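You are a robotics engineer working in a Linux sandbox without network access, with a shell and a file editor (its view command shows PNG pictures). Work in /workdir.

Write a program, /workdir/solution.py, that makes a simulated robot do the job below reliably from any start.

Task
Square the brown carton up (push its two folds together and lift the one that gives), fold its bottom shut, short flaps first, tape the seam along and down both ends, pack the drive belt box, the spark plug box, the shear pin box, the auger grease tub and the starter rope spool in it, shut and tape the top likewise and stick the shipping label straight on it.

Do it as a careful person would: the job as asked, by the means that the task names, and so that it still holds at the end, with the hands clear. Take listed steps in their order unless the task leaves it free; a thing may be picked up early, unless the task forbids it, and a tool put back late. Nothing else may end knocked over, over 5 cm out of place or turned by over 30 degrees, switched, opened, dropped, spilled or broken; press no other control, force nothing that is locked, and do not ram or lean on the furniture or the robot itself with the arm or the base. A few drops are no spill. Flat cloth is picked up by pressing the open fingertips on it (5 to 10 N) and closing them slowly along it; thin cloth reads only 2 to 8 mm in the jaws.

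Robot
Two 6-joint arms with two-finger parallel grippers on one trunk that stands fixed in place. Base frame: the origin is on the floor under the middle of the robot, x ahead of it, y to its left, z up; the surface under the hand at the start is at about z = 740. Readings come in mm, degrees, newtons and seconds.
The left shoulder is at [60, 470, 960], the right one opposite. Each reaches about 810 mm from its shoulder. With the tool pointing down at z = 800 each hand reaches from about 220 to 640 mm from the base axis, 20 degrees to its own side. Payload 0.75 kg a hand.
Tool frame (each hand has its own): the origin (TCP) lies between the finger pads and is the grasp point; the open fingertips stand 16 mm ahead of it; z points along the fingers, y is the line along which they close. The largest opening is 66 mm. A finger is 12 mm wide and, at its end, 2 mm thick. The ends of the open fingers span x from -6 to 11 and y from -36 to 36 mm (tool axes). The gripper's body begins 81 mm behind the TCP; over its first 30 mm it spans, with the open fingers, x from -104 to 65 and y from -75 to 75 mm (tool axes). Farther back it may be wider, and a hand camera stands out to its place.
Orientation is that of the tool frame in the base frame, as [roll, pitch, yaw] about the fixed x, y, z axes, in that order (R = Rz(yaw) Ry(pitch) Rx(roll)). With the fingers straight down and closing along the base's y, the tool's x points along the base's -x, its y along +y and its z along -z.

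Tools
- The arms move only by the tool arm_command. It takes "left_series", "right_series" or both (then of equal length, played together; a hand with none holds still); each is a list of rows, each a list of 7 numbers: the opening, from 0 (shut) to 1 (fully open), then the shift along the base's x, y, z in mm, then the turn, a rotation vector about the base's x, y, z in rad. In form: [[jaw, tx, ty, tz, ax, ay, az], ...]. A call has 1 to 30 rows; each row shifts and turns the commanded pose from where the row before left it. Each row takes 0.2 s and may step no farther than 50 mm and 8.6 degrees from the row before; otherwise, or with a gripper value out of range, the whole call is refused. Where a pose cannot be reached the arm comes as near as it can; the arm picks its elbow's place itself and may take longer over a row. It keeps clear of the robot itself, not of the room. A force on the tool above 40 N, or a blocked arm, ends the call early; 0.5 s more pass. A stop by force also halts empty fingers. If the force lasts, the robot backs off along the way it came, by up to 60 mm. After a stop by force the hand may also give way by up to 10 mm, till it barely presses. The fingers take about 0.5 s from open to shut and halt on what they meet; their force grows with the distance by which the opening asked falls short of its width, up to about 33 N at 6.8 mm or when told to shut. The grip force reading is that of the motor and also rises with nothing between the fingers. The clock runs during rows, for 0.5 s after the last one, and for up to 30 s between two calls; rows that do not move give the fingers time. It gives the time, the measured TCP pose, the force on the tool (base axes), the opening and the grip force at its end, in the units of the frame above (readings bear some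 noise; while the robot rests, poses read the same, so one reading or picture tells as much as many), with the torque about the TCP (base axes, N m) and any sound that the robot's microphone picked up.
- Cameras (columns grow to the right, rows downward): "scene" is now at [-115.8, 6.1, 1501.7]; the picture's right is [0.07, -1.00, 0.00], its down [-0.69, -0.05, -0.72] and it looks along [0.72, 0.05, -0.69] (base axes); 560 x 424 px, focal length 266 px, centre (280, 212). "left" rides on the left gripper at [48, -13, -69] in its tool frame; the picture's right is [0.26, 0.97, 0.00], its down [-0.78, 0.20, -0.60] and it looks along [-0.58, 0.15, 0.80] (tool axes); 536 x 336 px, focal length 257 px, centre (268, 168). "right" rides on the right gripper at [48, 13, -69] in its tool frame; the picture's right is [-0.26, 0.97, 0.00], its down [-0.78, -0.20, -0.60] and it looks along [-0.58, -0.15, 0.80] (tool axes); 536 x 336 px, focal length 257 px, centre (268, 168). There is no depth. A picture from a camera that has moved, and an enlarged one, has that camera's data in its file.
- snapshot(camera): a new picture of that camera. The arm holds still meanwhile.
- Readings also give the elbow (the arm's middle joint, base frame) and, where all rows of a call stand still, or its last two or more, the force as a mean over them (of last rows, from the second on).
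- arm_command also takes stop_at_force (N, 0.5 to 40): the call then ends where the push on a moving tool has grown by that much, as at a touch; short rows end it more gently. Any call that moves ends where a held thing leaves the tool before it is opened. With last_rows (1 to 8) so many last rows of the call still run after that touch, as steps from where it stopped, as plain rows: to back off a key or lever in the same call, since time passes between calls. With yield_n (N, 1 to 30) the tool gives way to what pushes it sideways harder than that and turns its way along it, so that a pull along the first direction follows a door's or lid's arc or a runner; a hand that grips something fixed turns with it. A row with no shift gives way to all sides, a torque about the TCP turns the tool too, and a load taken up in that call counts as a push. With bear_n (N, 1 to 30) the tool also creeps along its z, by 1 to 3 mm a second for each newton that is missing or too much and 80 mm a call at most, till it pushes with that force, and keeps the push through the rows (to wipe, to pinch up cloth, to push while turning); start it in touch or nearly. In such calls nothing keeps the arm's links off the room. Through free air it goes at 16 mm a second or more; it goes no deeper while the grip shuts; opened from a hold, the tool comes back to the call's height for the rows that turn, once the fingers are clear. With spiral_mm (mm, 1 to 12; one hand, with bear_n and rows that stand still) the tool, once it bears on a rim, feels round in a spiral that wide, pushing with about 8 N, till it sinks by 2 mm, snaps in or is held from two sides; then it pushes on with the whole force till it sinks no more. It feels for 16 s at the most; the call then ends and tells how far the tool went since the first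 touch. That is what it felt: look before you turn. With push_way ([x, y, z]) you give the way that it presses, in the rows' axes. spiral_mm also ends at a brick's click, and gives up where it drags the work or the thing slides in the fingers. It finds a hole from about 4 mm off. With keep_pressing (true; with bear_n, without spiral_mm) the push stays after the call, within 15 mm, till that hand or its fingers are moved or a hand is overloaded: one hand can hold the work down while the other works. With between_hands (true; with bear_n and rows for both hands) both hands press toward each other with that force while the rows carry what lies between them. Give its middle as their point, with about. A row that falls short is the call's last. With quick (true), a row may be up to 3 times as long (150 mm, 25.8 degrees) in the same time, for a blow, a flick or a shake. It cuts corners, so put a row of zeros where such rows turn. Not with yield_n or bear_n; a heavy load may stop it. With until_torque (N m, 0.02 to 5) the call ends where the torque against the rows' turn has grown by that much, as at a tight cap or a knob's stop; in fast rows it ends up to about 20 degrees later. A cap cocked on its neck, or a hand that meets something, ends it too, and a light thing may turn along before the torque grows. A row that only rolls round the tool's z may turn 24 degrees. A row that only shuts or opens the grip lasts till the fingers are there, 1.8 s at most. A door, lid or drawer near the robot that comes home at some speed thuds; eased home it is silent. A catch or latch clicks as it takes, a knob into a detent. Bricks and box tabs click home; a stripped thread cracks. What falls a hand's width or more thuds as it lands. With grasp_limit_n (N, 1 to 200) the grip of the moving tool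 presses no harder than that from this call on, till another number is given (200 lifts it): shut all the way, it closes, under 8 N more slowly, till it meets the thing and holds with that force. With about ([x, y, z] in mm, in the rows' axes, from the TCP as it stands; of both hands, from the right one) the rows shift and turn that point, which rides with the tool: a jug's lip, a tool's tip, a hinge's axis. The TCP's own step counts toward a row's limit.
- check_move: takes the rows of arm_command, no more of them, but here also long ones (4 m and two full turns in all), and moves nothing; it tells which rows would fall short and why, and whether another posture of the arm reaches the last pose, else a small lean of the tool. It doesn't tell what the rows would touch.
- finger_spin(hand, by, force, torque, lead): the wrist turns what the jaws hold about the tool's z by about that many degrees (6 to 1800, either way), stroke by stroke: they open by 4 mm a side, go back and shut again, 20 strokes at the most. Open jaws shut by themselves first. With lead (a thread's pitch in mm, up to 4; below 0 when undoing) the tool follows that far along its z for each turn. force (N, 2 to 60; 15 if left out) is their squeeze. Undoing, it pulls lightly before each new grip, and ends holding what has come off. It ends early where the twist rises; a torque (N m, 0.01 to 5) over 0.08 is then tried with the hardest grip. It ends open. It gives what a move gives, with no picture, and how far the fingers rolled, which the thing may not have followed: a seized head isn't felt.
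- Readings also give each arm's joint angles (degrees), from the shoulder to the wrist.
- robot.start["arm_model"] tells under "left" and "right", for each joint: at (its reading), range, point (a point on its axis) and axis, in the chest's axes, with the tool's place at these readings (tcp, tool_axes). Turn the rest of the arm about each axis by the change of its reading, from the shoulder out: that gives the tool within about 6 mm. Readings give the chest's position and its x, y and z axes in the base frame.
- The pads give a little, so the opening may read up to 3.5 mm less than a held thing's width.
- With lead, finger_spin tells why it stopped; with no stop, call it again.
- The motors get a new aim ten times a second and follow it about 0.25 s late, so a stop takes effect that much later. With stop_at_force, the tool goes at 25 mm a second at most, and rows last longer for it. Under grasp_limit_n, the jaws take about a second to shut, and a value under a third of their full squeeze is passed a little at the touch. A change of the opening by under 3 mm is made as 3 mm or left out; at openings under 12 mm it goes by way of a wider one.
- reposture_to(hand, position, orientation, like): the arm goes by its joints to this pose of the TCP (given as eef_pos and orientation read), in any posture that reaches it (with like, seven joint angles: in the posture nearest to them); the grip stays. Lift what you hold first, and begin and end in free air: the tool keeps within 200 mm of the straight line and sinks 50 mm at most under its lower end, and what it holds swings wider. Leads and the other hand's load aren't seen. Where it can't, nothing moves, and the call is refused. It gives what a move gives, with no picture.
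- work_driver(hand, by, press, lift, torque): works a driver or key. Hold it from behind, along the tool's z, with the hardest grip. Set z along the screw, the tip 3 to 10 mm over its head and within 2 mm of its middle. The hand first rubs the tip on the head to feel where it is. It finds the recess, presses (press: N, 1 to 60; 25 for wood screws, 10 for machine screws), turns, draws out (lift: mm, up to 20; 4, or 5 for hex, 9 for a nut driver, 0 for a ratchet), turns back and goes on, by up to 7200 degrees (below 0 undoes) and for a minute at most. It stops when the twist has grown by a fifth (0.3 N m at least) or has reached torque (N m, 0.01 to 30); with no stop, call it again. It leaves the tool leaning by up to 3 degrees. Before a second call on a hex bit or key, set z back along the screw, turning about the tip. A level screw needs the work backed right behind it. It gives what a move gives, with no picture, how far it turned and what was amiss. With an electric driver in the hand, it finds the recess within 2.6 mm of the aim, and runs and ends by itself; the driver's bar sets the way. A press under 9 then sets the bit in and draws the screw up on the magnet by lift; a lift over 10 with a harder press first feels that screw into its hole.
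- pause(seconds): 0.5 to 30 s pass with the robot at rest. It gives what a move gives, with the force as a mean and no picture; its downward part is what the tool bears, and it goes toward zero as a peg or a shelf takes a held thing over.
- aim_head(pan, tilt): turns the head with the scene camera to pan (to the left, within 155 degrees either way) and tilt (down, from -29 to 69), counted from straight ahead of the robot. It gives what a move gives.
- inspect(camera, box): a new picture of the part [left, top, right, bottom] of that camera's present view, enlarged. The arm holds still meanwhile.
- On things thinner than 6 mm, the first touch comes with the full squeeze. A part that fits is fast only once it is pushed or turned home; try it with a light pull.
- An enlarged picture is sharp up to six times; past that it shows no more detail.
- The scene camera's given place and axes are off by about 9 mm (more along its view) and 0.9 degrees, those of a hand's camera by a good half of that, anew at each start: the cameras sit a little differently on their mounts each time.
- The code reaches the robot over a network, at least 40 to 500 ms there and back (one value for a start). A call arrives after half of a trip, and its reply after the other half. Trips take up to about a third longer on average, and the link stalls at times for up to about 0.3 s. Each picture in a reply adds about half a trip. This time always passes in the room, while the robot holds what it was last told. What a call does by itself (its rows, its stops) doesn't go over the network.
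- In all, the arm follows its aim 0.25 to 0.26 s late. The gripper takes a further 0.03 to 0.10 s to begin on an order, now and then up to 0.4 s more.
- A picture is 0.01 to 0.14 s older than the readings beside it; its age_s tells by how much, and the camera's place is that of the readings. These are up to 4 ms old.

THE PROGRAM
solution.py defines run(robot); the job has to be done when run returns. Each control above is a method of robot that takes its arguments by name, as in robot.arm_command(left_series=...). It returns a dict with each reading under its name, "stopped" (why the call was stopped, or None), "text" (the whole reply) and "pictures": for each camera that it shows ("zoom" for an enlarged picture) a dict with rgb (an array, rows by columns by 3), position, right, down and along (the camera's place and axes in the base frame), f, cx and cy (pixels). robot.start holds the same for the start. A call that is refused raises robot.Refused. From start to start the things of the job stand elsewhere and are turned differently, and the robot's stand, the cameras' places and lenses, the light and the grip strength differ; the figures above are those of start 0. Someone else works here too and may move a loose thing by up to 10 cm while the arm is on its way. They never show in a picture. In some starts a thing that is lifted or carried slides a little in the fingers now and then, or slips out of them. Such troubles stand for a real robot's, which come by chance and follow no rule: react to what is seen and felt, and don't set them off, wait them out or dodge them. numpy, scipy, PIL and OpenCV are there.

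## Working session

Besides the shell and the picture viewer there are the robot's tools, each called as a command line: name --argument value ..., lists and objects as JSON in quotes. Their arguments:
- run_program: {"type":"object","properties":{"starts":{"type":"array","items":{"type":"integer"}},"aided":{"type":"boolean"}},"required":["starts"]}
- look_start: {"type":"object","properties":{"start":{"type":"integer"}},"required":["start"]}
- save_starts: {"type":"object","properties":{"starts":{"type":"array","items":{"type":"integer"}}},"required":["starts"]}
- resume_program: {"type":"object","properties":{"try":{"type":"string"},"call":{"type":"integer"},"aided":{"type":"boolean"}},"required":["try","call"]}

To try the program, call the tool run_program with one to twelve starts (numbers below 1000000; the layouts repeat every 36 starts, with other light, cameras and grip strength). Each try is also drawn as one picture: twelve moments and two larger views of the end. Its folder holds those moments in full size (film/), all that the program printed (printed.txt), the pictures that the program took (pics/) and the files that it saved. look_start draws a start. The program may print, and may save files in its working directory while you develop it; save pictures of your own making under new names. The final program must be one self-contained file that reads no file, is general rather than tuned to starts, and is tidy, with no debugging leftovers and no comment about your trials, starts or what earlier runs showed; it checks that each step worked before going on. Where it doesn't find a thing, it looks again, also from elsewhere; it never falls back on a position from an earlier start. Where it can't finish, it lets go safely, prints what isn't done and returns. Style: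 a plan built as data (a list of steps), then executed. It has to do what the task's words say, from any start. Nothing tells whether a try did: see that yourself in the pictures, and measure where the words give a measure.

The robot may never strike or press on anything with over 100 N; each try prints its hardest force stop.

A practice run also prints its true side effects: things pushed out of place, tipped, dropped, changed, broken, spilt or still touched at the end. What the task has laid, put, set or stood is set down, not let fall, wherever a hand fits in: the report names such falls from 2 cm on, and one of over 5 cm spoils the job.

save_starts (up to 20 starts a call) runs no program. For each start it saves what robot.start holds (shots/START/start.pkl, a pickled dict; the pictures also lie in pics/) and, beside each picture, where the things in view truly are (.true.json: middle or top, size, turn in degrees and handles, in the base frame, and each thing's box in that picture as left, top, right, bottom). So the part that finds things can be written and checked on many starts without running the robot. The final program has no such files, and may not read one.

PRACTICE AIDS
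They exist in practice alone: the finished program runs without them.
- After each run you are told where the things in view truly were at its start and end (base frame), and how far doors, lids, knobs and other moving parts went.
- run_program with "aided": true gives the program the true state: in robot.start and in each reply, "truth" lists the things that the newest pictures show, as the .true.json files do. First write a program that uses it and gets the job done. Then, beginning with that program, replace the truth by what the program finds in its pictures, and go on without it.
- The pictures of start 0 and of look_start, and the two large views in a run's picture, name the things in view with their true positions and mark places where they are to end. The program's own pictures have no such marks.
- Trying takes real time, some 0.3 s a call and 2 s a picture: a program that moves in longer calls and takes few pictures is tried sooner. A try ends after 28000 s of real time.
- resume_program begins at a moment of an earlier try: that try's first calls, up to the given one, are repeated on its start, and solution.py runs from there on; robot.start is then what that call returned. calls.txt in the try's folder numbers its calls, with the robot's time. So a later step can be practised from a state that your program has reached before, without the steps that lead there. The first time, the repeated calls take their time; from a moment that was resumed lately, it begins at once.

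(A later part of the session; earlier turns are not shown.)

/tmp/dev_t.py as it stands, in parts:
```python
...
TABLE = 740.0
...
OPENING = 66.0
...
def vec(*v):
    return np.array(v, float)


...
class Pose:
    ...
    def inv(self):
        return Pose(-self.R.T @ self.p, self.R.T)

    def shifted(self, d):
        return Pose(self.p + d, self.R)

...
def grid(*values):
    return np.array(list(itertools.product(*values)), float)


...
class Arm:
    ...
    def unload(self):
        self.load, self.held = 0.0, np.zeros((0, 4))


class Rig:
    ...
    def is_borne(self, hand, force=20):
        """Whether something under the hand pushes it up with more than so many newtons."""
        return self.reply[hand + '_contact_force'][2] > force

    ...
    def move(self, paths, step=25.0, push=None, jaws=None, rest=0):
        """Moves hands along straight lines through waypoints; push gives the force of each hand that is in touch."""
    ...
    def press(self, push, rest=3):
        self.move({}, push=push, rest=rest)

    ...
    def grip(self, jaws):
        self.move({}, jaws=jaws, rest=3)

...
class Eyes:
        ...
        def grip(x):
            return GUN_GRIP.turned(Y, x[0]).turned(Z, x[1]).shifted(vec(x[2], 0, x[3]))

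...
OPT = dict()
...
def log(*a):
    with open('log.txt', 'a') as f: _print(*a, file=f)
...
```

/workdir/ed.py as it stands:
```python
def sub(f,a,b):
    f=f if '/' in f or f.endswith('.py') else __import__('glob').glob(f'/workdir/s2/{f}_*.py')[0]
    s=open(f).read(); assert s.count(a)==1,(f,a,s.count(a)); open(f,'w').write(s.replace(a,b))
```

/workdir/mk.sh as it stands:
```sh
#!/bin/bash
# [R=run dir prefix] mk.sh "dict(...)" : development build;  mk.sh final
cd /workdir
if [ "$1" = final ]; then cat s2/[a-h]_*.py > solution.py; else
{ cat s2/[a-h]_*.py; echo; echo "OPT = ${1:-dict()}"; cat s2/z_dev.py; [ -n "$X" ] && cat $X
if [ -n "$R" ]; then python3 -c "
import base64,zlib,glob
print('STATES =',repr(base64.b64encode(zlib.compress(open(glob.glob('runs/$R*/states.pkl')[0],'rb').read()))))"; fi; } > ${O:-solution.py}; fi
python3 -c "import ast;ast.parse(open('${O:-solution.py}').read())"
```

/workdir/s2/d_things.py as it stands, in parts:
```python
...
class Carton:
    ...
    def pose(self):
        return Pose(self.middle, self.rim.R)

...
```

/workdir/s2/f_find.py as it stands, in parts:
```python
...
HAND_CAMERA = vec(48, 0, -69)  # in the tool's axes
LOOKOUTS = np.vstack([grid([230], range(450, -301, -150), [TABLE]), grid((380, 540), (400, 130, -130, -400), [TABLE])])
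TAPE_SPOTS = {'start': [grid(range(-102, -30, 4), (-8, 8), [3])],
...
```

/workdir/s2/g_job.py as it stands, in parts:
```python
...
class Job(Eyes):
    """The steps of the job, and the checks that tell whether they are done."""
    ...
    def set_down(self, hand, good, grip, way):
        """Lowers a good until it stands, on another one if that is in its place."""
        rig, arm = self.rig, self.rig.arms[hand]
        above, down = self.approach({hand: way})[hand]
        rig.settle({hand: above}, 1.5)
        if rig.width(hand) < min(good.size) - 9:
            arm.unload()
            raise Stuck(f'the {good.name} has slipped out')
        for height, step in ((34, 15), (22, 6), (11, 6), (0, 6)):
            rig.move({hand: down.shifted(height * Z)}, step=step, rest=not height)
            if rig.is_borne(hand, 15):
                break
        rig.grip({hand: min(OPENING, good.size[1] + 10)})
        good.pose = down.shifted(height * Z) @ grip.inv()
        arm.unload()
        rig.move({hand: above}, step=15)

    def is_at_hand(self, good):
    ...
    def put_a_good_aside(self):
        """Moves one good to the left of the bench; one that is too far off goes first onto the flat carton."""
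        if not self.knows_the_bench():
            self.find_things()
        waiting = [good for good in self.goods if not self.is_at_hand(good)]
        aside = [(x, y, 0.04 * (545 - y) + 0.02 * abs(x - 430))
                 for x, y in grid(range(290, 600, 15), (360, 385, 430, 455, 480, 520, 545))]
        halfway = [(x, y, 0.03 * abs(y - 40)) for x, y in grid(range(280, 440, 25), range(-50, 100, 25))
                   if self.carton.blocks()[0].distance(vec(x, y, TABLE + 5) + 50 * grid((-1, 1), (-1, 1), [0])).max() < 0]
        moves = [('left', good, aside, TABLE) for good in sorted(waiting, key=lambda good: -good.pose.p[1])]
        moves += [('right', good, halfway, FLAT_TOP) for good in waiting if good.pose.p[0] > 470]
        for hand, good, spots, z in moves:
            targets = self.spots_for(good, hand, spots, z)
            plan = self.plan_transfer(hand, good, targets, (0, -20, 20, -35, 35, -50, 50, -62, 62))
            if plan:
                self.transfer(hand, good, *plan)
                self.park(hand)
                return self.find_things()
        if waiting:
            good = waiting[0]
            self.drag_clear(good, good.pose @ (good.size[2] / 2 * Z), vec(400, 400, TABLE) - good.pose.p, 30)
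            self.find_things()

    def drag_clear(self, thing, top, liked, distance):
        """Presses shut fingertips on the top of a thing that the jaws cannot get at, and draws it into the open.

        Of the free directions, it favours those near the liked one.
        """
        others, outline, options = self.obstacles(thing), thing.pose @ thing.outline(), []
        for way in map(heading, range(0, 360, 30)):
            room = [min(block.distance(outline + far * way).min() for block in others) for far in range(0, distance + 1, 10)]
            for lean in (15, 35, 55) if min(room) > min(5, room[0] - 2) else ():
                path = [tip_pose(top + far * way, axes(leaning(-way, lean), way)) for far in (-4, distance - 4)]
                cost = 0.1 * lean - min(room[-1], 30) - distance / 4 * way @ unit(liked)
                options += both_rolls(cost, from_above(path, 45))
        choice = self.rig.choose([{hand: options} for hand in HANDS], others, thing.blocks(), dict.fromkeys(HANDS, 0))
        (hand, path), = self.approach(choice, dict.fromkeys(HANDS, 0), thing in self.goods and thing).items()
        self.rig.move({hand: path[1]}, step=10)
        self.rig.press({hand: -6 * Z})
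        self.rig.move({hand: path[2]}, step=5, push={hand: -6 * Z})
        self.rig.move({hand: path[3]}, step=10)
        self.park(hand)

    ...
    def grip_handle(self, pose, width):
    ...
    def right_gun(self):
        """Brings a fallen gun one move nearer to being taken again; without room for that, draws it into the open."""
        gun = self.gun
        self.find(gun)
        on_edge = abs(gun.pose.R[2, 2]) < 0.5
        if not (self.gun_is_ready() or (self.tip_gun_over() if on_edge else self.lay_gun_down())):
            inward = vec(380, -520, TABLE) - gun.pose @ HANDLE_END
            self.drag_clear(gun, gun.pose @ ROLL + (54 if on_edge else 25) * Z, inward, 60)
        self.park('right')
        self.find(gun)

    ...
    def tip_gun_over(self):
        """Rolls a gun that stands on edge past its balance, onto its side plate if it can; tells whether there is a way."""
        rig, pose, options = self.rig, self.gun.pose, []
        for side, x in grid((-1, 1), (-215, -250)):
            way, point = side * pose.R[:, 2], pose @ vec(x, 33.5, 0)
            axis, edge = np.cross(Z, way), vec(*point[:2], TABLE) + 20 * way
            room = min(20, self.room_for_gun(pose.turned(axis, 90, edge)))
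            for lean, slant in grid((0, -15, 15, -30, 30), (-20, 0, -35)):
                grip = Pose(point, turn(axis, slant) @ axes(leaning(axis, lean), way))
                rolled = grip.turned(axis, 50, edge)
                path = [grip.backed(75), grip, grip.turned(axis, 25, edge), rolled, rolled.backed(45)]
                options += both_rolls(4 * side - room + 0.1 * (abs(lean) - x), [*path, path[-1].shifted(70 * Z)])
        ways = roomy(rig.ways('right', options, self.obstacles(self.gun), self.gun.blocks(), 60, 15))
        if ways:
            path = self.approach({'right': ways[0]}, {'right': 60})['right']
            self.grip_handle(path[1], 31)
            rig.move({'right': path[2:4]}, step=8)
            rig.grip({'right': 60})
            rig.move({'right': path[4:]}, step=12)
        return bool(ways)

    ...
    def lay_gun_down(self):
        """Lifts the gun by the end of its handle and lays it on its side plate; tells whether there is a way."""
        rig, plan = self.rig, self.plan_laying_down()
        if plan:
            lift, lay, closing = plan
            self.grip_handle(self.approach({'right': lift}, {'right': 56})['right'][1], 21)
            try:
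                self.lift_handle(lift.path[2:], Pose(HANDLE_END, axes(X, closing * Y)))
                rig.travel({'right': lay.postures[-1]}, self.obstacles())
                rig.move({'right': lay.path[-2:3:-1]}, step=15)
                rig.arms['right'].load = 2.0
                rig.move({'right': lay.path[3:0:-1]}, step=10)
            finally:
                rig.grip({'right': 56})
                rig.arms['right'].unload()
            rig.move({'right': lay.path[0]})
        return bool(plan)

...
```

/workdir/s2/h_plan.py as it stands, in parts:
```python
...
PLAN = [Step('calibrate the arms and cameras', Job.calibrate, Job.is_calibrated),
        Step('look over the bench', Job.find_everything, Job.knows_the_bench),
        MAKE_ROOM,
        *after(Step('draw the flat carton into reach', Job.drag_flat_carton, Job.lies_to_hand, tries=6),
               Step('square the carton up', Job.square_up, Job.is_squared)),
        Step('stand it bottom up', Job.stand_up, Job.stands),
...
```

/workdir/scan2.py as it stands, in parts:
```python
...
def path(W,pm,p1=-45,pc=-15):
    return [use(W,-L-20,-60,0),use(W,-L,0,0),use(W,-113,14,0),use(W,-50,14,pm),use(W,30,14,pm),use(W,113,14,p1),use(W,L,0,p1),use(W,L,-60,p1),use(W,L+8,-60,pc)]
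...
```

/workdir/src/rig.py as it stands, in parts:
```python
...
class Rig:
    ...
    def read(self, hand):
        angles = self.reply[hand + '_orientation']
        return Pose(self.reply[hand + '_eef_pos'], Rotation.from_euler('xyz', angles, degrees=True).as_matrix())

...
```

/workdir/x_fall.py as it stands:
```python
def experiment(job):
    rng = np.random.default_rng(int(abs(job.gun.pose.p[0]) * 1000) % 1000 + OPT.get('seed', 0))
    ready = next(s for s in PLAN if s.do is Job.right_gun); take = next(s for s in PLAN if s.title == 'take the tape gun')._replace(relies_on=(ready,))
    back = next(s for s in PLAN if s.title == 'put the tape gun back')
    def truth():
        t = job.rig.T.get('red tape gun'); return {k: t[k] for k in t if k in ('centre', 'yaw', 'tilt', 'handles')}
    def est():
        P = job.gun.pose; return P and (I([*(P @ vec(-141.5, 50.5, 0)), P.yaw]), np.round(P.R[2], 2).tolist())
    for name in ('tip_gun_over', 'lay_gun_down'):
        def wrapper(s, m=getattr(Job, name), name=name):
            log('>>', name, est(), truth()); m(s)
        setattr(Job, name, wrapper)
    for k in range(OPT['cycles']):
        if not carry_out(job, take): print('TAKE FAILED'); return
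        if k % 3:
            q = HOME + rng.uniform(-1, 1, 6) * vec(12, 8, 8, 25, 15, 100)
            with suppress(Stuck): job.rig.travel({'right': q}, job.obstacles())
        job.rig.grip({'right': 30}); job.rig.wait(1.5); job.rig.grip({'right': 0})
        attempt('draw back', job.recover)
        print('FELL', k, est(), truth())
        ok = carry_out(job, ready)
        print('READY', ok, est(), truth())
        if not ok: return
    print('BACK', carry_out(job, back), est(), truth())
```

```bash
cd /workdir; cat > _e.py <<'EOF'
from ed import sub
sub('g', "self.grip_handle(path[1], 31)", "self.grip_handle(path[1], 35)")
sub('g', """                rig.move({'right': lay.path[3:0:-1]}, step=10)
""", """                rig.move({'right': lay.path[3:1:-1]}, step=10)
                self.lower('right', lay.path[1], ((28, 10), (18, 6), (9, 6)))
""")
sub('g', """        for height, step in ((34, 15), (22, 6), (11, 6), (0, 6)):
            rig.move({hand: down.shifted(height * Z)}, step=step, rest=not height)
            if rig.is_borne(hand, 15):
                break
        rig.grip({hand: min(OPENING, good.size[1] + 10)})
        good.pose = down.shifted(height * Z) @ grip.inv()
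        arm.unload()
        rig.move({hand: above}, step=15)
""", """        reached = self.lower(hand, down, ((34, 15), (22, 6), (11, 6), (0, 6)))
        rig.grip({hand: min(OPENING, good.size[1] + 10)})
        good.pose = reached @ grip.inv()
        arm.unload()
        rig.move({hand: above}, step=15)

    def lower(self, hand, pose, stages):
        \"\"\"Goes down toward a pose by (height, step) stages until the hand is borne; gives the pose that it has got to.\"\"\"
        for height, step in stages:
            self.rig.move({hand: pose.shifted(height * Z)}, step=step, rest=not height)
            if self.rig.is_borne(hand, 15):
                break
        return pose.shifted(height * Z)
""")
sub('g', "def drag_clear(self, thing, top, liked, distance):", "def drag_clear(self, thing, top, liked, distance, force):")
sub('g', """        self.rig.press({hand: -6 * Z})
        self.rig.move({hand: path[2]}, step=5, push={hand: -6 * Z})""", """        self.rig.press({hand: -force * Z})
        self.rig.move({hand: path[2]}, step=5, push={hand: -force * Z})""")
sub('g', "vec(400, 400, TABLE) - good.pose.p, 30)", "vec(400, 400, TABLE) - good.pose.p, 30, 6)")
sub('g', "(54 if on_edge else 25) * Z, inward, 60)", "(54 if on_edge else 25) * Z, inward, 60, 12)")
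sub('f', "LOOKOUTS = np.vstack([grid([230], range(450, -301, -150), [TABLE]), grid((380, 540), (400, 130, -130, -400), [TABLE])])",
 "LOOKOUTS = np.vstack([grid([230], range(450, -601, -150), [TABLE]), grid((380, 540), range(400, -651, -260), [TABLE])])")
EOF
python3 _e.py; awk 'length>126' s2/[a-h]_*.py; cat s2/d_things.py | sed -n 1,125p; cat mockall.sh
```

```text
# ---------------------------------------------------------------- the things on the bench

LONG, SHORT, WALL, FLAP, BOARD = 220.0, 150.0, 101.0, 76.0, 3.2
SHORT_SIDES, LONG_SIDES = (0, 2), (1, 3)
HALF = vec(LONG / 2 + BOARD, SHORT / 2 + BOARD)
ON_FLAPS, UPRIGHT = 916.5, 844.0  # height of the rim
FLAT_TOP, FLOOR = 751.0, 747.0


class Carton:
    """Four walls and eight flaps.

    The frame lies in the middle of the rim that is being worked on, with x along the seam and z out of the opening.
    Sides 0 to 3 face +x, +y, -x and -y; shear is the angle between the walls; flaps count inward from in line with them.
    """

    name = 'carton'

    def __init__(self, rim, shear, flaps, far_flaps, taped=()):
        self.rim, self.shear, self.flaps, self.far_flaps = rim, shear, vec(*flaps), vec(*far_flaps)
        self.former = vec(*flaps)  # the flaps as they were last seen
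        self.taped = list(taped)  # the parts of the tape that lie on this rim

    @classmethod
    def lying(cls, middle, yaw, shear=2.0):
        """The carton on its front wall, with its bottom as the rim."""
        R = np.column_stack([heading(yaw), -Z, heading(yaw + 90)])
        middle = vec(*middle[:2], TABLE + BOARD + SHORT / 2 * sin(shear))
        return cls(Pose(middle + WALL / 2 * R[:, 2], R), shear, [0] * 4, [0] * 4)

    @property
    def middle(self):
        return self.rim @ (-WALL / 2 * Z)

    @property
    def pose(self):
        return Pose(self.middle, self.rim.R)

    @property
    def stands(self):
        return self.rim.R[2, 2] > 0.9

    @property
    def is_flat(self):
        return self.shear < 10

    @property
    def loose_sides(self):
        """The sides whose flaps are in sight and free to swing."""
        if self.taped or not self.stands:
            return ()
        return range(4) if self.flaps[list(LONG_SIDES)].min() < 35 else LONG_SIDES

    def holds(self, point):
        x, y, z = self.rim.inv() @ point
        return self.stands and abs(x) < HALF[0] and abs(y) < HALF[1] and -WALL < z < -30

    def at(self, rim):
        return Carton(rim, self.shear, self.flaps, self.far_flaps, self.taped)

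    def changed(self, by):
        """The carton after changes of its x, y and heading, of its shear and of its four flaps."""
        shear = max(2, self.shear + by[3])
        if self.stands:
            rim = self.rim.turned(Z, by[2]).shifted(vec(*by[:2], 0))
        else:
            rim = Carton.lying(self.middle[:2] + by[:2], self.rim.yaw + by[2], shear).rim
        return Carton(rim, shear, self.flaps + by[4:], self.far_flaps, self.taped)

    def facing_left(self):
        """The same carton with its frame turned, if need be, so that side 0 is the one for the left hand."""
        if cos(self.rim.yaw - 125) > 0:
            return self
        return Carton(self.rim.rolled(), self.shear, np.roll(self.flaps, 2), np.roll(self.far_flaps, 2), self.taped)

    def from_other_end(self):
        order = [0, 3, 2, 1]
        return Carton(self.rim @ Pose(-WALL * Z, turn(X, 180)), 180 - self.shear, self.far_flaps[order], self.flaps[order])

    def wall(self, side):
        """A wall's frame, in the middle of its edge at the rim: x along that edge and y outward."""
        middle = (LONG / 2 * X, SHORT / 2 * heading(self.shear))[side % 2] * (1 if side < 2 else -1)
        R = turn(Z, (self.shear - 180, 0, self.shear, 180)[side])
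        return self.rim @ Pose(middle + BOARD / 2 * R[:, 1], R)

    def flap(self, side, angle, far=False):
        """A flap's frame, in the middle of its crease: x along the crease, y out of its outer face, z to its free edge."""
        drop = 4.0 * (side in SHORT_SIDES)
        crease = Pose((drop - WALL) * Z, turn(Y, 180)) if far else Pose(-drop * Z)
        return self.wall(side) @ crease @ Pose(0 * Z, turn(X, angle))

    def panels(self, without=()):
        """Walls, flaps (but for those on some sides of the rim) and far flaps, as blocks."""
        walls, flaps, far_flaps = [], [], []
        for side, width in enumerate((SHORT, LONG) * 2):
            height = WALL - 8.0 * (side in SHORT_SIDES)
            walls.append(Block(self.wall(side) @ Pose(-WALL / 2 * Z), (width + BOARD, BOARD, height)))
            middle, size = Pose(FLAP / 2 * Z), (width - 4, BOARD, FLAP)
            far_flaps.append(Block(self.flap(side, self.far_flaps[side], True) @ middle, size))
            if side not in without:
                flaps.append(Block(self.flap(side, self.flaps[side]) @ middle, size))
        return walls + flaps + far_flaps

    def blocks(self):
        if self.is_flat:
            return [Block(level(*self.middle, self.rim.yaw), (LONG + SHORT + 4, WALL + 2 * FLAP, 14))]
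        return self.panels()


def box(middle, size):
    return middle + CORNERS * size / 2


def drum(diameter, *heights, middle=(0, 0, 0)):
    return np.array([diameter / 2 * heading(a) + z * Z for a in range(0, 360, 15) for z in heights]) + middle


class Thing:
    """Something rigid that lies level, with its frame at a height z; its pose is None while it is not known or is held.

    It is known by its parts, (points, colour), and kept clear of as boxes, (middle, size).
    """

#!/bin/bash
cd /workdir; (python3 mock2.py $(seq 0 17) > /tmp/m1.txt 2>&1 &  python3 mock2.py $(seq 18 35) > /tmp/m2.txt 2>&1; wait); cat /tmp/m1.txt /tmp/m2.txt | tr '\n' ' ' | sed 's/-- /\n/g' > /tmp/m.txt
grep -v "^[0-9]* ALL DONE" /tmp/m.txt | cut -c1-250; echo; echo done: $(grep -c "ALL DONE" /tmp/m.txt) label slides: $(grep -l "reach to label it" /tmp/mock/*/log.txt | xargs -I{} sh -c "grep -A1 'reach to label it' {} | tail -1" | grep -vc '^==')
```

```bash
cd /workdir; ls runs | tail -12; for d in runs/103_*; do echo == $d; cat $d/printed.txt | cut -c1-260 | head -40; done
```

```text
100_start239
100_start241
100_start243
101_start241
102_start15
102_start18
102_start25
102_start4
103_start15
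103_start18
103_start25
103_start26
== runs/103_start15
FELL 0 ('391 -526 789 -168', [0.36, -0.93, 0.0]) {'centre': [393.0, -526.0, 789.0], 'yaw': -171.0, 'tilt': 90, 'handles': [[485.0, -511.0, 772.0]]}
Trouble as I see that the tape gun lies ready: the jaws have missed the handle.
Trouble as I see that the tape gun lies ready: the jaws have missed the handle.
READY True ('372 -470 769 170', [0.0, 0.0, 1.0]) {'centre': [373.0, -470.0, 769.0], 'yaw': 172.0, 'tilt': 0, 'handles': [[468.0, -467.0, 769.0]]}
FELL 1 ('595 -730 767 -166', [0.06, 0.0, -1.0]) {'centre': [602.0, -730.0, 767.0], 'yaw': -167.0, 'tilt': 176, 'handles': [[697.0, -725.0, 761.0]]}
Trouble as I see that the tape gun lies ready: a move ended early: stopped in row 19 (right hand): the force on the tool passed its limit at 40 N (the readings are from after the stop); the commanded pose is now the measured one.
READY True ('444 -573 769 -8', [0.0, 0.0, 1.0]) {'centre': [449.0, -571.0, 769.0], 'yaw': -7.0, 'tilt': 0, 'handles': [[355.0, -577.0, 769.0]]}
Trouble as I take the tape gun: a move ended early: stopped in row 26 (right hand): the held thing left the tool; the commanded pose is now the measured one.
CRASH in look over the bench File "solution.py", line 2178, in right_gun
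    inward = vec(380, -520, TABLE) - gun.pose @ HANDLE_END
                                     ~~~~~~~~~^~~~~~~~~~~~
ValueError: matmul: Input operand 0 does not have enough dimensions (has 0, gufunc core with signature (n?,k),(k,m?)->(n?,m?) requires 1)

== runs/103_start18
FELL 0 ('375 -542 767 150', [0.06, 0.0, -1.0]) {'centre': [376.0, -542.0, 767.0], 'yaw': 152.0, 'tilt': 176, 'handles': [[450.0, -601.0, 761.0]]}
Trouble as I see that the tape gun lies ready: a move ended early: stopped in row 19 (right hand): the force on the tool passed its limit at 40 N (the readings are from after the stop); the commanded pose is now the measured one.
READY True ('452 -579 769 28', [0.0, 0.0, 1.0]) {'centre': [453.0, -578.0, 769.0], 'yaw': 27.0, 'tilt': 0, 'handles': [[377.0, -636.0, 769.0]]}
FELL 1 ('476 -466 769 146', [0.0, 0.0, 1.0]) {'centre': [475.0, -467.0, 769.0], 'yaw': 145.0, 'tilt': 0, 'handles': [[562.0, -506.0, 769.0]]}
CRASH in look over the bench File "solution.py", line 2178, in right_gun
    inward = vec(380, -520, TABLE) - gun.pose @ HANDLE_END
                                     ~~~~~~~~~^~~~~~~~~~~~
ValueError: matmul: Input operand 0 does not have enough dimensions (has 0, gufunc core with signature (n?,k),(k,m?)->(n?,m?) requires 1)

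== runs/103_start25
FELL 0 ('471 -441 769 160', [0.0, 0.0, 1.0]) {'centre': [469.0, -436.0, 769.0], 'yaw': 160.0, 'tilt': 0, 'handles': [[563.0, -452.0, 769.0]]}
READY True ('471 -441 769 160', [0.0, 0.0, 1.0]) {'centre': [469.0, -436.0, 769.0], 'yaw': 160.0, 'tilt': 0, 'handles': [[563.0, -452.0, 769.0]]}
FELL 1 ('240 -544 789 85', [0.36, -0.93, 0.0]) {'centre': [232.0, -538.0, 789.0], 'yaw': 78.0, 'tilt': 90, 'handles': [[213.0, -629.0, 772.0]]}
Trouble as I see that the tape gun lies ready: the jaws have missed the handle.
Trouble as I see that the tape gun lies ready: the jaws have missed the handle.
READY False ('215 -566 767 105', [0.06, 0.0, -1.0]) {'centre': [214.0, -545.0, 789.0], 'yaw': 96.0, 'tilt': 90, 'handles': [[224.0, -638.0, 772.0]]}
== runs/103_start26
FELL 0 ('368 -550 767 142', [0.06, 0.0, -1.0]) {'centre': [368.0, -550.0, 767.0], 'yaw': 142.0, 'tilt': 176, 'handles': [[430.0, -621.0, 761.0]]}
Trouble as I see that the tape gun lies ready: a move ended early: stopped in row 19 (right hand): the force on the tool passed its limit at 40 N (the readings are from after the stop); the commanded pose is now the measured one.
READY True ('459 -466 769 18', [0.0, 0.0, 1.0]) {'centre': [457.0, -467.0, 769.0], 'yaw': 19.0, 'tilt': 0, 'handles': [[375.0, -514.0, 769.0]]}
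FELL 1 ('470 -541 769 124', [0.0, 0.0, 1.0]) {'centre': [467.0, -544.0, 769.0], 'yaw': 125.0, 'tilt': 0, 'handles': [[535.0, -611.0, 769.0]]}
READY True ('470 -541 769 124', [0.0, 0.0, 1.0]) {'centre': [467.0, -544.0, 769.0], 'yaw': 125.0, 'tilt': 0, 'handles': [[535.0, -611.0, 769.0]]}
Trouble as I draw back: the tape gun is not to be seen.
FELL 2 None {'centre': [234.0, -607.0, 767.0], 'yaw': 85.0, 'tilt': 174, 'handles': [[209.0, -698.0, 758.0]]}
Trouble as I see that the tape gun lies ready: the tape gun is not to be seen.
Trouble as I draw back: the tape gun is not to be seen.
Trouble as I see that the tape gun lies ready: the tape gun is not to be seen.
Trouble as I draw back: the tape gun is not to be seen.
Trouble as I see that the tape gun lies ready: the tape gun is not to be seen.
Trouble as I draw back: the tape gun is not to be seen.
Trouble as I see that the tape gun lies ready: the tape gun is not to be seen.
Trouble as I draw back: the tape gun is not to be seen.
Trouble as I see that the tape gun lies ready: the tape gun is not to be seen.
Trouble as I draw back: the tape gun is not to be seen.
Trouble as I see that the tape gun lies ready: the tape gun is not to be seen.
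Trouble as I draw back: the tape gun is not to be seen.
Trouble as I see that the tape gun lies ready: the tape gun is not to be seen.
Trouble as I draw back: the tape gun is not to be seen.
READY False None {'centre': [234.0, -607.0, 767.0], 'yaw': 85.0, 'tilt': 174, 'handles': [[209.0, -698.0, 758.0]]}
```

```bash
cd /workdir; head -20 mock2.py; python3 - <<'EOF'
s=open('x_fall.py').read()
s=s.replace("log('>>', name, est(), truth()); m(s)","log('>>', name, est(), truth()); return m(s)")
s=s.replace("    for k in range(OPT['cycles']):\n","    T0 = time.time()\n    for k in range(OPT['cycles']):\n        if time.time() - T0 > 420: break\n")
s=s.replace("ready = next(s for s in PLAN if s.do is Job.right_gun);","ready = next(s for s in PLAN if s.do is Job.right_gun)._replace(tries=4);")
open('x_fall.py','w').write(s)
EOF
sed -n 125,219p s2/d_things.py
```

```text
"""kinematic dry run: python3 mock2.py starts..."""
import sys,pickle,os,time,subprocess
import numpy as np
from lay import layout
os.environ['O']='/tmp/mock_%d.py'%os.getpid(); subprocess.run(['./mk.sh',os.environ.get('OPT','dict()')]); src=open(os.environ['O']).read()
g={'MOCK':True,'__name__':'sol'}; exec(compile(src,os.environ['O'],'exec'),g); globals().update({k:v for k,v in g.items() if k[0]!='_' and k not in('print','time')})
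g['COMPLIANCE'][:]=0; g['FRICTION'][:]=0; g['SAG'][:]=0; g['FRICTION_GROWTH'][:]=0
g['PLAN'][:]=[p._replace(tries=p.tries if p.tries>5 else 2 if p.tries==5 else 1) for p in g['PLAN']]
import warnings; warnings.simplefilter('ignore')
def cal(s):
    for q in SURVEY_POSTURES: s.rig.travel(dict(zip(HANDS,np.array(q,float))),UNSEEN)
    s.rig.travel(dict.fromkeys(HANDS,HOME),UNSEEN); s.whole()
    c=s.rig.robot.T; c=true_carton({t['name']:t for t in c}).middle; x0=max(215,c[0]-175); y1=min(750,c[1]+752); s.field=s.bench=Block(Pose([(x0+800)/2,(y1-750)/2,TABLE]),(800-x0,y1+750,600))
g['Cameras0'].calibrate=cal
def m_everything(s):
    T=s.rig.T
    for t in (s.gun,s.feeder,*s.goods): t.pose=true_pose(s,t)
    C=true_carton(T); s.carton=Carton.lying(C.middle,C.rim.yaw); t=T['leaflet']; s.leaflet.pose=level(*t['centre'][:2],TABLE,t['yaw']+90)@Pose(-90*X)
    if os.environ.get('LOOK'): list(s.looks(s.gun,[]))
def m_find(s,t,views=()):

    yaws = range(0, 360, 15)
    middle, radius = 0 * Z, 110  # of a close look
    pose = None
    grip = None  # the tool in its frame, once it is taken
    packed = False

    def blocks_at(self, pose):
        return [Block(pose @ Pose(middle), size) for middle, size in self.boxes]

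    def blocks(self):
        return self.blocks_at(self.pose) if self.pose else []


class Good(Thing):
    """One of the things to pack: its length, width and height, its slot (x, y) in the carton, and its colour or its parts."""

    def __init__(self, name, size, slot, looks):
        self.name, self.size, self.slot, self.is_round = name, vec(*size), slot, not isinstance(looks, str)
        self.parts = looks if self.is_round else [(box(0, self.size), looks)]
        self.yaws = [0] if self.is_round else range(0, 180, 15)
        self.z = TABLE + self.size[2] / 2

    def outline(self):
        """Points on its edges, in its own frame."""
        if self.is_round:
            return np.array([heading(a) + z * Z for a in range(0, 360, 30) for z in (-1, 1)]) * self.size / 2
        return grid(np.linspace(-1, 1, 5), (-1, 1), (-1, 1)) * self.size / 2

    def blocks(self):
        if self.pose is None or self.packed:
            return []
        if self.is_round:
            return [Block(self.pose.rolled(a), self.size * [0.92, 0.4, 1]) for a in (0, 45, 90, 135)]
        return [Block(self.pose, self.size)]


GOODS = [('drive belt box', (115, 48, 26), (-40, -33), 'green'),
         ('spark plug box', (86, 26, 24), (-57, 33), 'yellow'),
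         ('shear pin box', (64, 42, 28), (60, -33), 'blue'),
         ('auger grease tub', (49, 49, 36), (17, 33), [(drum(49, 18, z), 'red') for z in (-14, 11, 18)]),
         ('starter rope spool', (48, 48, 30), (73, 33), [(drum(39, 15), 'pale'), (drum(48, 15), 'grey')])]

ROLLER = 12.0
ROLL = vec(-105.5, 59.5, 0)
GUN_BALLS = np.vstack([[[x, 33.5, 0, 18] for x in (-280, -250, -220, -170, -140)],
                       [[*(ROLL + z * Z + 42 * heading(a)), 12] for a in range(0, 360, 40) for z in (-15, 15)],
                       grid((-70, -35, 0), [0], (-16, 16), [12])])
GUN_GRIP = Pose([-204, 33.5, -9.4], axes(leaning(X, 50), -Y))  # the tool in the frame of the gun as it hangs in the jaws


class Gun(Thing):
    """Its frame lies in its roller, with x from the handle to the head and z along the roller's axle."""

    name, z = 'tape gun', TABLE + 29
    middle, radius = vec(-140, 20, 0), 170
    head = [(drum(73, 24, middle=ROLL + [1, 1.5, 0]), 'red'), (drum(108, -24, 24, middle=ROLL + [1, 1.5, 0]), 'warm'),
            (drum(2 * ROLLER, 24, middle=(0, 1.5, 0)), 'dark')]
    handle = box(vec(-228, 34, 0), vec(127, 17, 31)), 'red'
    parts = [*head, handle]
    boxes = [((-234, 33.5, 0), (120, 22, 32)), (ROLL, (108, 108, 56)), ((-85, 22, 0), (196, 68, 56))]
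    taken_at = None  # the tool's pose as it took the handle, until the gun is back there

    # After a fall it may lie with its side plate up or stand on the rim of its roll; that plate may hide much of the rest.
    falls = [Pose(36 * Z, turn(Y, -3.7) @ turn(X, 180)), Pose(148 * Z, turn(Y, -21.4) @ turn(X, -90))]
    shielded = [handle, head[1], (np.c_[[(-178, 14), (8, -12), (12, 8), (-58, 70), (-178, 70)], [-28] * 5], 'grey')]

    def outline(self):
        return np.vstack([points for points, _ in (*self.parts, *self.shielded)])


LABEL = box(0, vec(114, 76, 0))


class Feeder(Thing):
    """Its frame lies in the middle of the waiting label, with x from the label's free end inward."""

    name, z = 'label', TABLE + 75
    yaws = range(-75, 76, 15)
    parts = [(LABEL, 'white'), (box(69 * X, vec(14, 90, 0)), 'dark'),
             *((box(vec(30, y, 0), vec(80, 10, 0)), 'dark') for y in (-48, 48))]
    boxes = [((26, 0, -38), (118, 120, 74))]


class Leaflet(Thing):
    """The board with the instructions; its frame lies in the middle of its foot, with x toward its back."""

    def __init__(self, pose=None):
        self.pose = pose

    board = Block(Pose([66, 0, 132], turn(Y, 27)), (10, 420, 297))
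    parts = [(board.pose @ box(-115 * Z, vec(0, 420, 67)), 'white'), (box(-20 * X, vec(40, 420, 0)), 'not white')]

    def blocks(self):
        return [Block(self.pose @ self.board.pose, 2 * self.board.half)] if self.pose else []
```

```bash
cd /workdir; X=x_fall.py ./mk.sh "dict(until='make room for the carton',cycles=4,seed=1)"; (nohup ./mockall.sh > /tmp/mockall.out 2>&1 &)
```

```text
(no output)
```

run_program --starts '[15,18,25,4]' --aided true

```text
start 15: the program ran to its end; ended at 158 s after 113 calls; force stops 3, the hardest at 47 N; side effects: none; picture: runs/104_start15/film.png
truly, at the start (base frame, mm): brown carton middle [380.0, -81.0, 742.0], turned -105.0 degrees; drive belt box middle [580.0, -104.0, 753.0], turned 99.0 degrees; brown carton inside top [337.0, -69.0, 818.0], turned -105.0 degrees; spark plug box middle [290.0, 197.0, 752.0], turned -141.0 degrees; shear pin box middle [264.0, 106.0, 754.0], turned -53.0 degrees; auger grease tub middle [417.0, 126.0, 758.0], turned 57.0 degrees; starter rope spool middle [516.0, 88.0, 755.0], turned 66.0 degrees; shipping label middle [587.0, -446.0, 815.0], turned -110.0 degrees; brown carton back wall middle [341.0, -226.0, 751.0], turned to 178.0 degrees (shut 90.0, open 0.0); brown carton back top flap middle [427.0, -248.0, 751.0], turned to 0.0 degrees (shut 90.0, open 0.0); brown carton back bottom flap middle [255.0, -203.0, 751.0], turned to 0.0 degrees (shut 90.0, open 0.0); brown carton front top flap middle [466.0, -103.0, 742.0], turned to 0.0 degrees (shut 90.0, open 0.0); brown carton left wall middle [389.0, -47.0, 748.0], turned to 2.0 degrees (shut 90.0, open 0.0); red tape gun middle [365.0, -426.0, 769.0], turned 9.0 degrees; brown carton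 left bottom flap middle [307.0, -25.0, 748.0], turned to 0.0 degrees (shut 90.0, open 0.0); brown carton front bottom flap middle [294.0, -58.0, 742.0], turned to 0.0 degrees (shut 90.0, open 0.0)
truly, at the end (base frame, mm): drive belt box middle [580.0, -104.0, 753.0], turned 99.0 degrees; brown carton inside top [329.0, -52.0, 835.0], turned -100.0 degrees; spark plug box middle [290.0, 197.0, 752.0], turned -141.0 degrees; shear pin box middle [264.0, 106.0, 754.0], turned -53.0 degrees; auger grease tub middle [417.0, 126.0, 758.0], turned 57.0 degrees; starter rope spool middle [516.0, 88.0, 755.0], turned 66.0 degrees; shipping label middle [587.0, -446.0, 815.0], turned -110.0 degrees; red tape gun middle [437.0, -459.0, 769.0], turned 147.0 degrees; brown carton right top flap middle [420.0, -251.0, 745.0], turned to 1.1 degrees (shut 90.0, open 0.0); label feeder middle [611.0, -455.0, 777.0], turned -110.0 degrees; brown carton back wall middle [343.0, -202.0, 757.0], turned to 178.0 degrees (shut 90.0, open 0.0); brown carton back top flap middle [431.0, -218.0, 753.0], turned to -0.8 degrees (shut 90.0, open 0.0); brown carton back bottom flap middle [256.0, -187.0, 761.0], turned to 0.2 degrees (shut 90.0, open 0.0)
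truly, parts that move: brown carton back wall turns from 90 (shut) to 0 (open) degrees: 178 at the start, 178 to 178 on the way, 178 at the end; brown carton back top flap turns from 90 (shut) to 0 (open) degrees: 0 at the start, -0.8 to 0 on the way, -0.8 at the end; brown carton back bottom flap turns from 90 (shut) to 0 (open) degrees: 0 at the start, 0 to 0.2 on the way, 0.2 at the end; brown carton front top flap turns from 90 (shut) to 0 (open) degrees: 0 at the start, 0 to 0.4 on the way, 0.4 at the end; brown carton left wall turns from 90 (shut) to 0 (open) degrees: 2 at the start, 2 to 2 on the way, 2 at the end; brown carton left bottom flap turns from 90 (shut) to 0 (open) degrees: 0 at the start, 0 to 0 on the way, 0 at the end; brown carton front bottom flap turns from 90 (shut) to 0 (open) degrees: 0 at the start, 0 to 0 on the way, 0 at the end; brown carton right bottom flap turns from 90 (shut) to 0 (open) degrees: -0 at the start, -0 to 0.2 on the way, 0.2 at the end
FELL 0 ('435 -457 769 146', [0.0, 0.0, 1.0]) {'centre': [437.0, -459.0, 769.0], 'yaw': 147.0, 'tilt': 0, 'handles': [[525.0, -496.0, 769.0]]}
READY True ('435 -457 769 146', [0.0, 0.0, 1.0]) {'centre': [437.0, -459.0, 769.0], 'yaw': 147.0, 'tilt': 0, 'handles': [[525.0, -496.0, 769.0]]}
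Trouble as I take the tape gun: a move ended early: stopped in row 6 (right hand): the force on the tool passed its limit at 47 N (the readings are from after the stop); the commanded pose is now the measured one.
Trouble as I take the tape gun: the fingers have come down on the tape gun.
Trouble as I take the tape gun: a move ended early: stopped in row 6 (right hand): the force on the tool passed its limit at 42 N (the readings are from after the stop); the commanded pose is now the measured one.
Trouble as I take the tape gun: a move ended early: stopped in row 6 (right hand): the force on the tool passed its limit at 43 N (the readings are from after the stop); the commanded pose is now the measured one.
TAKE FAILED

start 18: the program ran to its end; ended at 306 s after 187 calls; force stops 2, the hardest at 53 N; side effects: none; picture: runs/104_start18/film.png
truly, at the start (base frame, mm): brown carton middle [431.0, -11.0, 742.0], turned -82.0 degrees; drive belt box middle [271.0, 302.0, 753.0], turned 99.0 degrees; brown carton inside top [387.0, -18.0, 818.0], turned -82.0 degrees; spark plug box middle [483.0, 262.0, 752.0], turned -173.0 degrees; shear pin box middle [218.0, 47.0, 754.0], turned 82.0 degrees; auger grease tub middle [596.0, -55.0, 758.0], turned 33.0 degrees; starter rope spool middle [365.0, 240.0, 755.0], turned 125.0 degrees; shipping label middle [567.0, -380.0, 815.0], turned -88.0 degrees; brown carton back bottom flap middle [365.0, -172.0, 751.0], turned to 0.0 degrees (shut 90.0, open 0.0); brown carton back wall middle [453.0, -160.0, 751.0], turned to 178.0 degrees (shut 90.0, open 0.0); brown carton front bottom flap middle [343.0, -24.0, 742.0], turned to 0.0 degrees (shut 90.0, open 0.0); brown carton left bottom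 flap middle [342.0, 11.0, 748.0], turned to 0.0 degrees (shut 90.0, open 0.0); brown carton left wall middle [426.0, 23.0, 748.0], turned to 2.0 degrees (shut 90.0, open 0.0); brown carton back top flap middle [541.0, -147.0, 751.0], turned to 0.0 degrees (shut 90.0, open 0.0); brown carton front top flap middle [519.0, 2.0, 742.0], turned to 0.0 degrees (shut 90.0, open 0.0); brown carton left top flap middle [510.0, 36.0, 748.0], turned to 0.0 degrees (shut 90.0, open 0.0)
truly, at the end (base frame, mm): drive belt box middle [271.0, 302.0, 753.0], turned 99.0 degrees; brown carton inside top [387.0, -18.0, 818.0], turned -82.0 degrees; spark plug box middle [483.0, 262.0, 752.0], turned -173.0 degrees; shear pin box middle [218.0, 47.0, 754.0], turned 82.0 degrees; auger grease tub middle [596.0, -55.0, 758.0], turned 33.0 degrees; starter rope spool middle [365.0, 240.0, 755.0], turned 125.0 degrees; shipping label middle [567.0, -380.0, 815.0], turned -88.0 degrees; red tape gun middle [483.0, -523.0, 769.0], turned 1.0 degrees; label feeder middle [593.0, -379.0, 777.0], turned -88.0 degrees; brown carton right bottom flap middle [374.0, -207.0, 744.0], turned to -0.0 degrees (shut 90.0, open 0.0); brown carton back bottom flap middle [365.0, -172.0, 751.0], turned to 0.0 degrees (shut 90.0, open 0.0); brown carton right wall middle [458.0, -195.0, 744.0], turned to 2.0 degrees (shut 90.0, open 0.0); brown carton back wall middle [453.0, -160.0, 751.0], turned to 178.0 degrees (shut 90.0, open 0.0)
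truly, parts that move: brown carton back bottom flap turns from 90 (shut) to 0 (open) degrees: 0 at the start, 0 to 0 on the way, 0 at the end; brown carton back wall turns from 90 (shut) to 0 (open) degrees: 178 at the start, 178 to 178 on the way, 178 at the end; brown carton front bottom flap turns from 90 (shut) to 0 (open) degrees: 0 at the start, 0 to 0 on the way, 0 at the end; brown carton left bottom flap turns from 90 (shut) to 0 (open) degrees: 0 at the start, 0 to 0 on the way, 0 at the end; brown carton left wall turns from 90 (shut) to 0 (open) degrees: 2 at the start, 2 to 2 on the way, 2 at the end; brown carton back top flap turns from 90 (shut) to 0 (open) degrees: 0 at the start, 0 to 0 on the way, 0 at the end; brown carton front top flap turns from 90 (shut) to 0 (open) degrees: 0 at the start, 0 to 0 on the way, 0 at the end; brown carton left top flap turns from 90 (shut) to 0 (open) degrees: 0 at the start, 0 to 0 on the way, 0 at the end
FELL 0 ('384 -429 769 165', [0.0, 0.0, 1.0]) {'centre': [383.0, -429.0, 769.0], 'yaw': 164.0, 'tilt': 0, 'handles': [[478.0, -438.0, 769.0]]}
READY True ('384 -429 769 165', [0.0, 0.0, 1.0]) {'centre': [383.0, -429.0, 769.0], 'yaw': 164.0, 'tilt': 0, 'handles': [[478.0, -438.0, 769.0]]}
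FELL 1 ('524 -440 769 -180', [0.0, 0.0, 1.0]) {'centre': [509.0, -482.0, 769.0], 'yaw': 112.0, 'tilt': 0, 'handles': [[560.0, -562.0, 769.0]]}
READY True ('513 -539 769 111', [0.0, 0.0, 1.0]) {'centre': [512.0, -538.0, 769.0], 'yaw': 112.0, 'tilt': 0, 'handles': [[563.0, -618.0, 769.0]]}
FELL 2 ('215 -519 767 112', [0.06, 0.0, -1.0]) {'centre': [214.0, -486.0, 789.0], 'yaw': 91.0, 'tilt': 90, 'handles': [[215.0, -580.0, 772.0]]}
Trouble as I see that the tape gun lies ready: a move ended early: stopped in row 2 (right hand): the force on the tool passed its limit at 53 N (the readings are from after the stop); the commanded pose is now the measured one.
Trouble as I see that the tape gun lies ready: a move ended early: stopped in row 12 (right hand): the force on the tool passed its limit at 41 N (the readings are from after the stop); the commanded pose is now the measured one.
READY True ('308 -497 769 65', [0.0, 0.0, 1.0]) {'centre': [308.0, -496.0, 769.0], 'yaw': 66.0, 'tilt': 0, 'handles': [[286.0, -588.0, 769.0]]}
FELL 3 ('472 -437 769 151', [0.0, 0.0, 1.0]) {'centre': [472.0, -436.0, 769.0], 'yaw': 152.0, 'tilt': 0, 'handles': [[563.0, -465.0, 769.0]]}
READY True ('420 -465 769 152', [0.0, 0.0, 1.0]) {'centre': [419.0, -465.0, 769.0], 'yaw': 154.0, 'tilt': 0, 'handles': [[511.0, -491.0, 769.0]]}
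BACK True ('481 -524 769 0', [0.0, 0.0, 1.0]) {'centre': [483.0, -523.0, 769.0], 'yaw': 1.0, 'tilt': 0, 'handles': [[389.0, -541.0, 769.0]]}

start 25: the program ran to its end; ended at 421 s after 229 calls; force stops 0; side effects: none; picture: runs/104_start25/film.png
truly, at the start (base frame, mm): drive belt box middle [506.0, 413.0, 753.0], turned -163.0 degrees; brown carton inside top [280.0, 125.0, 818.0], turned -64.0 degrees; spark plug box middle [354.0, 330.0, 752.0], turned -163.0 degrees; shear pin box middle [258.0, 322.0, 754.0], turned -16.0 degrees; auger grease tub middle [530.0, 243.0, 758.0], turned -173.0 degrees; starter rope spool middle [373.0, 468.0, 755.0], turned -52.0 degrees; shipping label middle [581.0, -237.0, 815.0], turned -72.0 degrees; brown carton back bottom flap middle [305.0, -29.0, 751.0], turned to 0.0 degrees (shut 90.0, open 0.0); brown carton back wall middle [385.0, 9.0, 751.0], turned to 178.0 degrees (shut 90.0, open 0.0); brown carton front bottom flap middle [240.0, 106.0, 742.0], turned to 0.0 degrees (shut 90.0, open 0.0); brown carton left bottom flap middle [228.0, 139.0, 748.0], turned to 0.0 degrees (shut 90.0, open 0.0); brown carton left wall middle [305.0, 176.0, 748.0], turned to 2.0 degrees (shut 90.0, open 0.0); brown carton back top flap middle [465.0, 48.0, 751.0], turned to 0.0 degrees (shut 90.0, open 0.0); brown carton front top flap middle [400.0, 183.0, 742.0], turned to 0.0 degrees (shut 90.0, open 0.0); brown carton left top flap middle [381.0, 213.0, 748.0], turned to 0.0 degrees (shut 90.0, open 0.0); label feeder middle [605.0, -229.0, 777.0], turned -72.0 degrees
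truly, at the end (base frame, mm): drive belt box middle [506.0, 413.0, 753.0], turned -163.0 degrees; brown carton inside top [280.0, 125.0, 818.0], turned -64.0 degrees; spark plug box middle [354.0, 330.0, 752.0], turned -163.0 degrees; shear pin box middle [258.0, 322.0, 754.0], turned -16.0 degrees; auger grease tub middle [530.0, 243.0, 758.0], turned -173.0 degrees; starter rope spool middle [373.0, 468.0, 755.0], turned -52.0 degrees; shipping label middle [581.0, -237.0, 815.0], turned -72.0 degrees; red tape gun middle [405.0, -401.0, 769.0], turned -6.0 degrees; brown carton left top flap middle [381.0, 213.0, 748.0], turned to 0.0 degrees (shut 90.0, open 0.0); brown carton left wall middle [305.0, 176.0, 748.0], turned to 2.0 degrees (shut 90.0, open 0.0); brown carton front top flap middle [400.0, 183.0, 742.0], turned to 0.0 degrees (shut 90.0, open 0.0); label feeder middle [605.0, -229.0, 777.0], turned -72.0 degrees; brown carton left bottom flap middle [228.0, 139.0, 748.0], turned to 0.0 degrees (shut 90.0, open 0.0)
truly, parts that move: brown carton back bottom flap turns from 90 (shut) to 0 (open) degrees: 0 at the start, 0 to 0 on the way, 0 at the end; brown carton back wall turns from 90 (shut) to 0 (open) degrees: 178 at the start, 178 to 178 on the way, 178 at the end; brown carton front bottom flap turns from 90 (shut) to 0 (open) degrees: 0 at the start, 0 to 0 on the way, 0 at the end; brown carton left bottom flap turns from 90 (shut) to 0 (open) degrees: 0 at the start, 0 to 0 on the way, 0 at the end; brown carton left wall turns from 90 (shut) to 0 (open) degrees: 2 at the start, 2 to 2 on the way, 2 at the end; brown carton back top flap turns from 90 (shut) to 0 (open) degrees: 0 at the start, 0 to 0 on the way, 0 at the end; brown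 carton front top flap turns from 90 (shut) to 0 (open) degrees: 0 at the start, 0 to 0 on the way, 0 at the end; brown carton left top flap turns from 90 (shut) to 0 (open) degrees: 0 at the start, 0 to 0 on the way, 0 at the end
FELL 0 ('370 -554 767 138', [0.06, 0.0, -1.0]) {'centre': [373.0, -549.0, 767.0], 'yaw': 140.0, 'tilt': 176, 'handles': [[433.0, -622.0, 761.0]]}
READY True ('456 -351 769 -30', [0.0, 0.0, 1.0]) {'centre': [456.0, -345.0, 769.0], 'yaw': -30.0, 'tilt': 0, 'handles': [[367.0, -313.0, 769.0]]}
FELL 1 ('400 -358 767 -105', [0.06, 0.0, -1.0]) {'centre': [401.0, -356.0, 767.0], 'yaw': -103.0, 'tilt': 176, 'handles': [[439.0, -269.0, 761.0]]}
READY True ('470 -359 769 -30', [0.0, 0.0, 1.0]) {'centre': [470.0, -353.0, 769.0], 'yaw': -30.0, 'tilt': 0, 'handles': [[381.0, -321.0, 769.0]]}
FELL 2 ('459 -571 767 -135', [0.06, 0.0, -1.0]) {'centre': [459.0, -564.0, 769.0], 'yaw': -133.0, 'tilt': 179, 'handles': [[535.0, -507.0, 767.0]]}
READY True ('464 -352 769 -30', [0.0, 0.0, 1.0]) {'centre': [464.0, -345.0, 769.0], 'yaw': -30.0, 'tilt': 0, 'handles': [[375.0, -313.0, 769.0]]}
FELL 3 ('432 -609 789 159', [0.36, -0.93, 0.0]) {'centre': [433.0, -603.0, 789.0], 'yaw': 159.0, 'tilt': 90, 'handles': [[520.0, -637.0, 772.0]]}
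READY True ('451 -549 769 125', [0.0, 0.0, 1.0]) {'centre': [451.0, -544.0, 769.0], 'yaw': 127.0, 'tilt': 0, 'handles': [[520.0, -609.0, 769.0]]}
BACK True ('404 -406 769 -5', [0.0, 0.0, 1.0]) {'centre': [405.0, -401.0, 769.0], 'yaw': -6.0, 'tilt': 0, 'handles': [[310.0, -409.0, 769.0]]}

start 4: the program ran to its end; ended at 399 s after 243 calls; force stops 0; side effects: none; picture: runs/104_start4/film.png
truly, at the start (base frame, mm): drive belt box middle [598.0, 80.0, 753.0], turned 106.0 degrees; brown carton inside top [260.0, -76.0, 818.0], turned -90.0 degrees; spark plug box middle [296.0, 106.0, 752.0], turned 86.0 degrees; shear pin box middle [365.0, 388.0, 754.0], turned 153.0 degrees; auger grease tub middle [277.0, 198.0, 758.0], turned -98.0 degrees; starter rope spool middle [487.0, 181.0, 755.0], turned -157.0 degrees; shipping label middle [609.0, -373.0, 815.0], turned -105.0 degrees; brown carton left wall middle [304.0, -41.0, 748.0], turned to 2.0 degrees (shut 90.0, open 0.0); brown carton front top flap middle [393.0, -76.0, 742.0], turned to 0.0 degrees (shut 90.0, open 0.0); brown carton left top flap middle [389.0, -41.0, 748.0], turned to 0.0 degrees (shut 90.0, open 0.0); brown carton back wall middle [305.0, -226.0, 751.0], turned to 178.0 degrees (shut 90.0, open 0.0); brown carton back top flap middle [394.0, -226.0, 751.0], turned to 0.0 degrees (shut 90.0, open 0.0); brown carton left bottom flap middle [219.0, -41.0, 748.0], turned to 0.0 degrees (shut 90.0, open 0.0); brown carton back bottom flap middle [216.0, -226.0, 751.0], turned to 0.0 degrees (shut 90.0, open 0.0); red tape gun middle [374.0, -477.0, 769.0], turned 1.0 degrees
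truly, at the end (base frame, mm): drive belt box middle [598.0, 80.0, 753.0], turned 106.0 degrees; brown carton inside top [267.0, 20.0, 839.0], turned -87.0 degrees; shear pin box middle [365.0, 388.0, 754.0], turned 153.0 degrees; auger grease tub middle [277.0, 198.0, 758.0], turned -98.0 degrees; starter rope spool middle [487.0, 181.0, 755.0], turned -157.0 degrees; shipping label middle [609.0, -373.0, 815.0], turned -105.0 degrees; red tape gun middle [372.0, -475.0, 769.0], turned 4.0 degrees; label feeder middle [634.0, -380.0, 777.0], turned -105.0 degrees; brown carton right top flap middle [404.0, -151.0, 747.0], turned to 0.1 degrees (shut 90.0, open 0.0); brown carton back wall middle [318.0, -120.0, 757.0], turned to 178.0 degrees (shut 90.0, open 0.0); brown carton back top flap middle [407.0, -116.0, 756.0], turned to 0.3 degrees (shut 90.0, open 0.0); brown carton back bottom flap middle [229.0, -124.0, 756.0], turned to 0.4 degrees (shut 90.0, open 0.0)
truly, parts that move: brown carton left wall turns from 90 (shut) to 0 (open) degrees: 2 at the start, 2 to 2 on the way, 2 at the end; brown carton front top flap turns from 90 (shut) to 0 (open) degrees: 0 at the start, -0.1 to 0.1 on the way, -0.1 at the end; brown carton left top flap turns from 90 (shut) to 0 (open) degrees: 0 at the start, 0 to 0.4 on the way, 0.4 at the end; brown carton back wall turns from 90 (shut) to 0 (open) degrees: 178 at the start, 178 to 178 on the way, 178 at the end; brown carton back top flap turns from 90 (shut) to 0 (open) degrees: 0 at the start, 0 to 0.3 on the way, 0.3 at the end; brown carton left bottom flap turns from 90 (shut) to 0 (open) degrees: 0 at the start, 0 to 0.3 on the way, 0.3 at the end; brown carton back bottom flap turns from 90 (shut) to 0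 (open) degrees: 0 at the start, 0 to 0.5 on the way, 0.4 at the end; brown carton front bottom flap turns from 90 (shut) to 0 (open) degrees: 0 at the start, -0.1 to 0 on the way, -0 at the end
FELL 0 ('367 -562 767 150', [0.06, 0.0, -1.0]) {'centre': [367.0, -563.0, 767.0], 'yaw': 149.0, 'tilt': 176, 'handles': [[439.0, -625.0, 761.0]]}
READY True ('416 -533 769 30', [0.0, 0.0, 1.0]) {'centre': [415.0, -533.0, 769.0], 'yaw': 29.0, 'tilt': 0, 'handles': [[342.0, -595.0, 769.0]]}
FELL 1 ('473 -430 767 -75', [0.06, 0.0, -1.0]) {'centre': [472.0, -433.0, 767.0], 'yaw': -75.0, 'tilt': 176, 'handles': [[465.0, -339.0, 761.0]]}
READY True ('425 -529 769 30', [0.0, 0.0, 1.0]) {'centre': [424.0, -529.0, 769.0], 'yaw': 29.0, 'tilt': 0, 'handles': [[351.0, -590.0, 769.0]]}
Trouble as I draw back: the spark plug box is not to be seen.
FELL 2 ('445 -416 769 125', [0.0, 0.0, 1.0]) {'centre': [444.0, -417.0, 769.0], 'yaw': 125.0, 'tilt': 0, 'handles': [[512.0, -484.0, 769.0]]}
READY True ('445 -416 769 125', [0.0, 0.0, 1.0]) {'centre': [444.0, -417.0, 769.0], 'yaw': 125.0, 'tilt': 0, 'handles': [[512.0, -484.0, 769.0]]}
BACK True ('372 -476 769 3', [0.0, 0.0, 1.0]) {'centre': [372.0, -475.0, 769.0], 'yaw': 4.0, 'tilt': 0, 'handles': [[280.0, -499.0, 769.0]]}
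```

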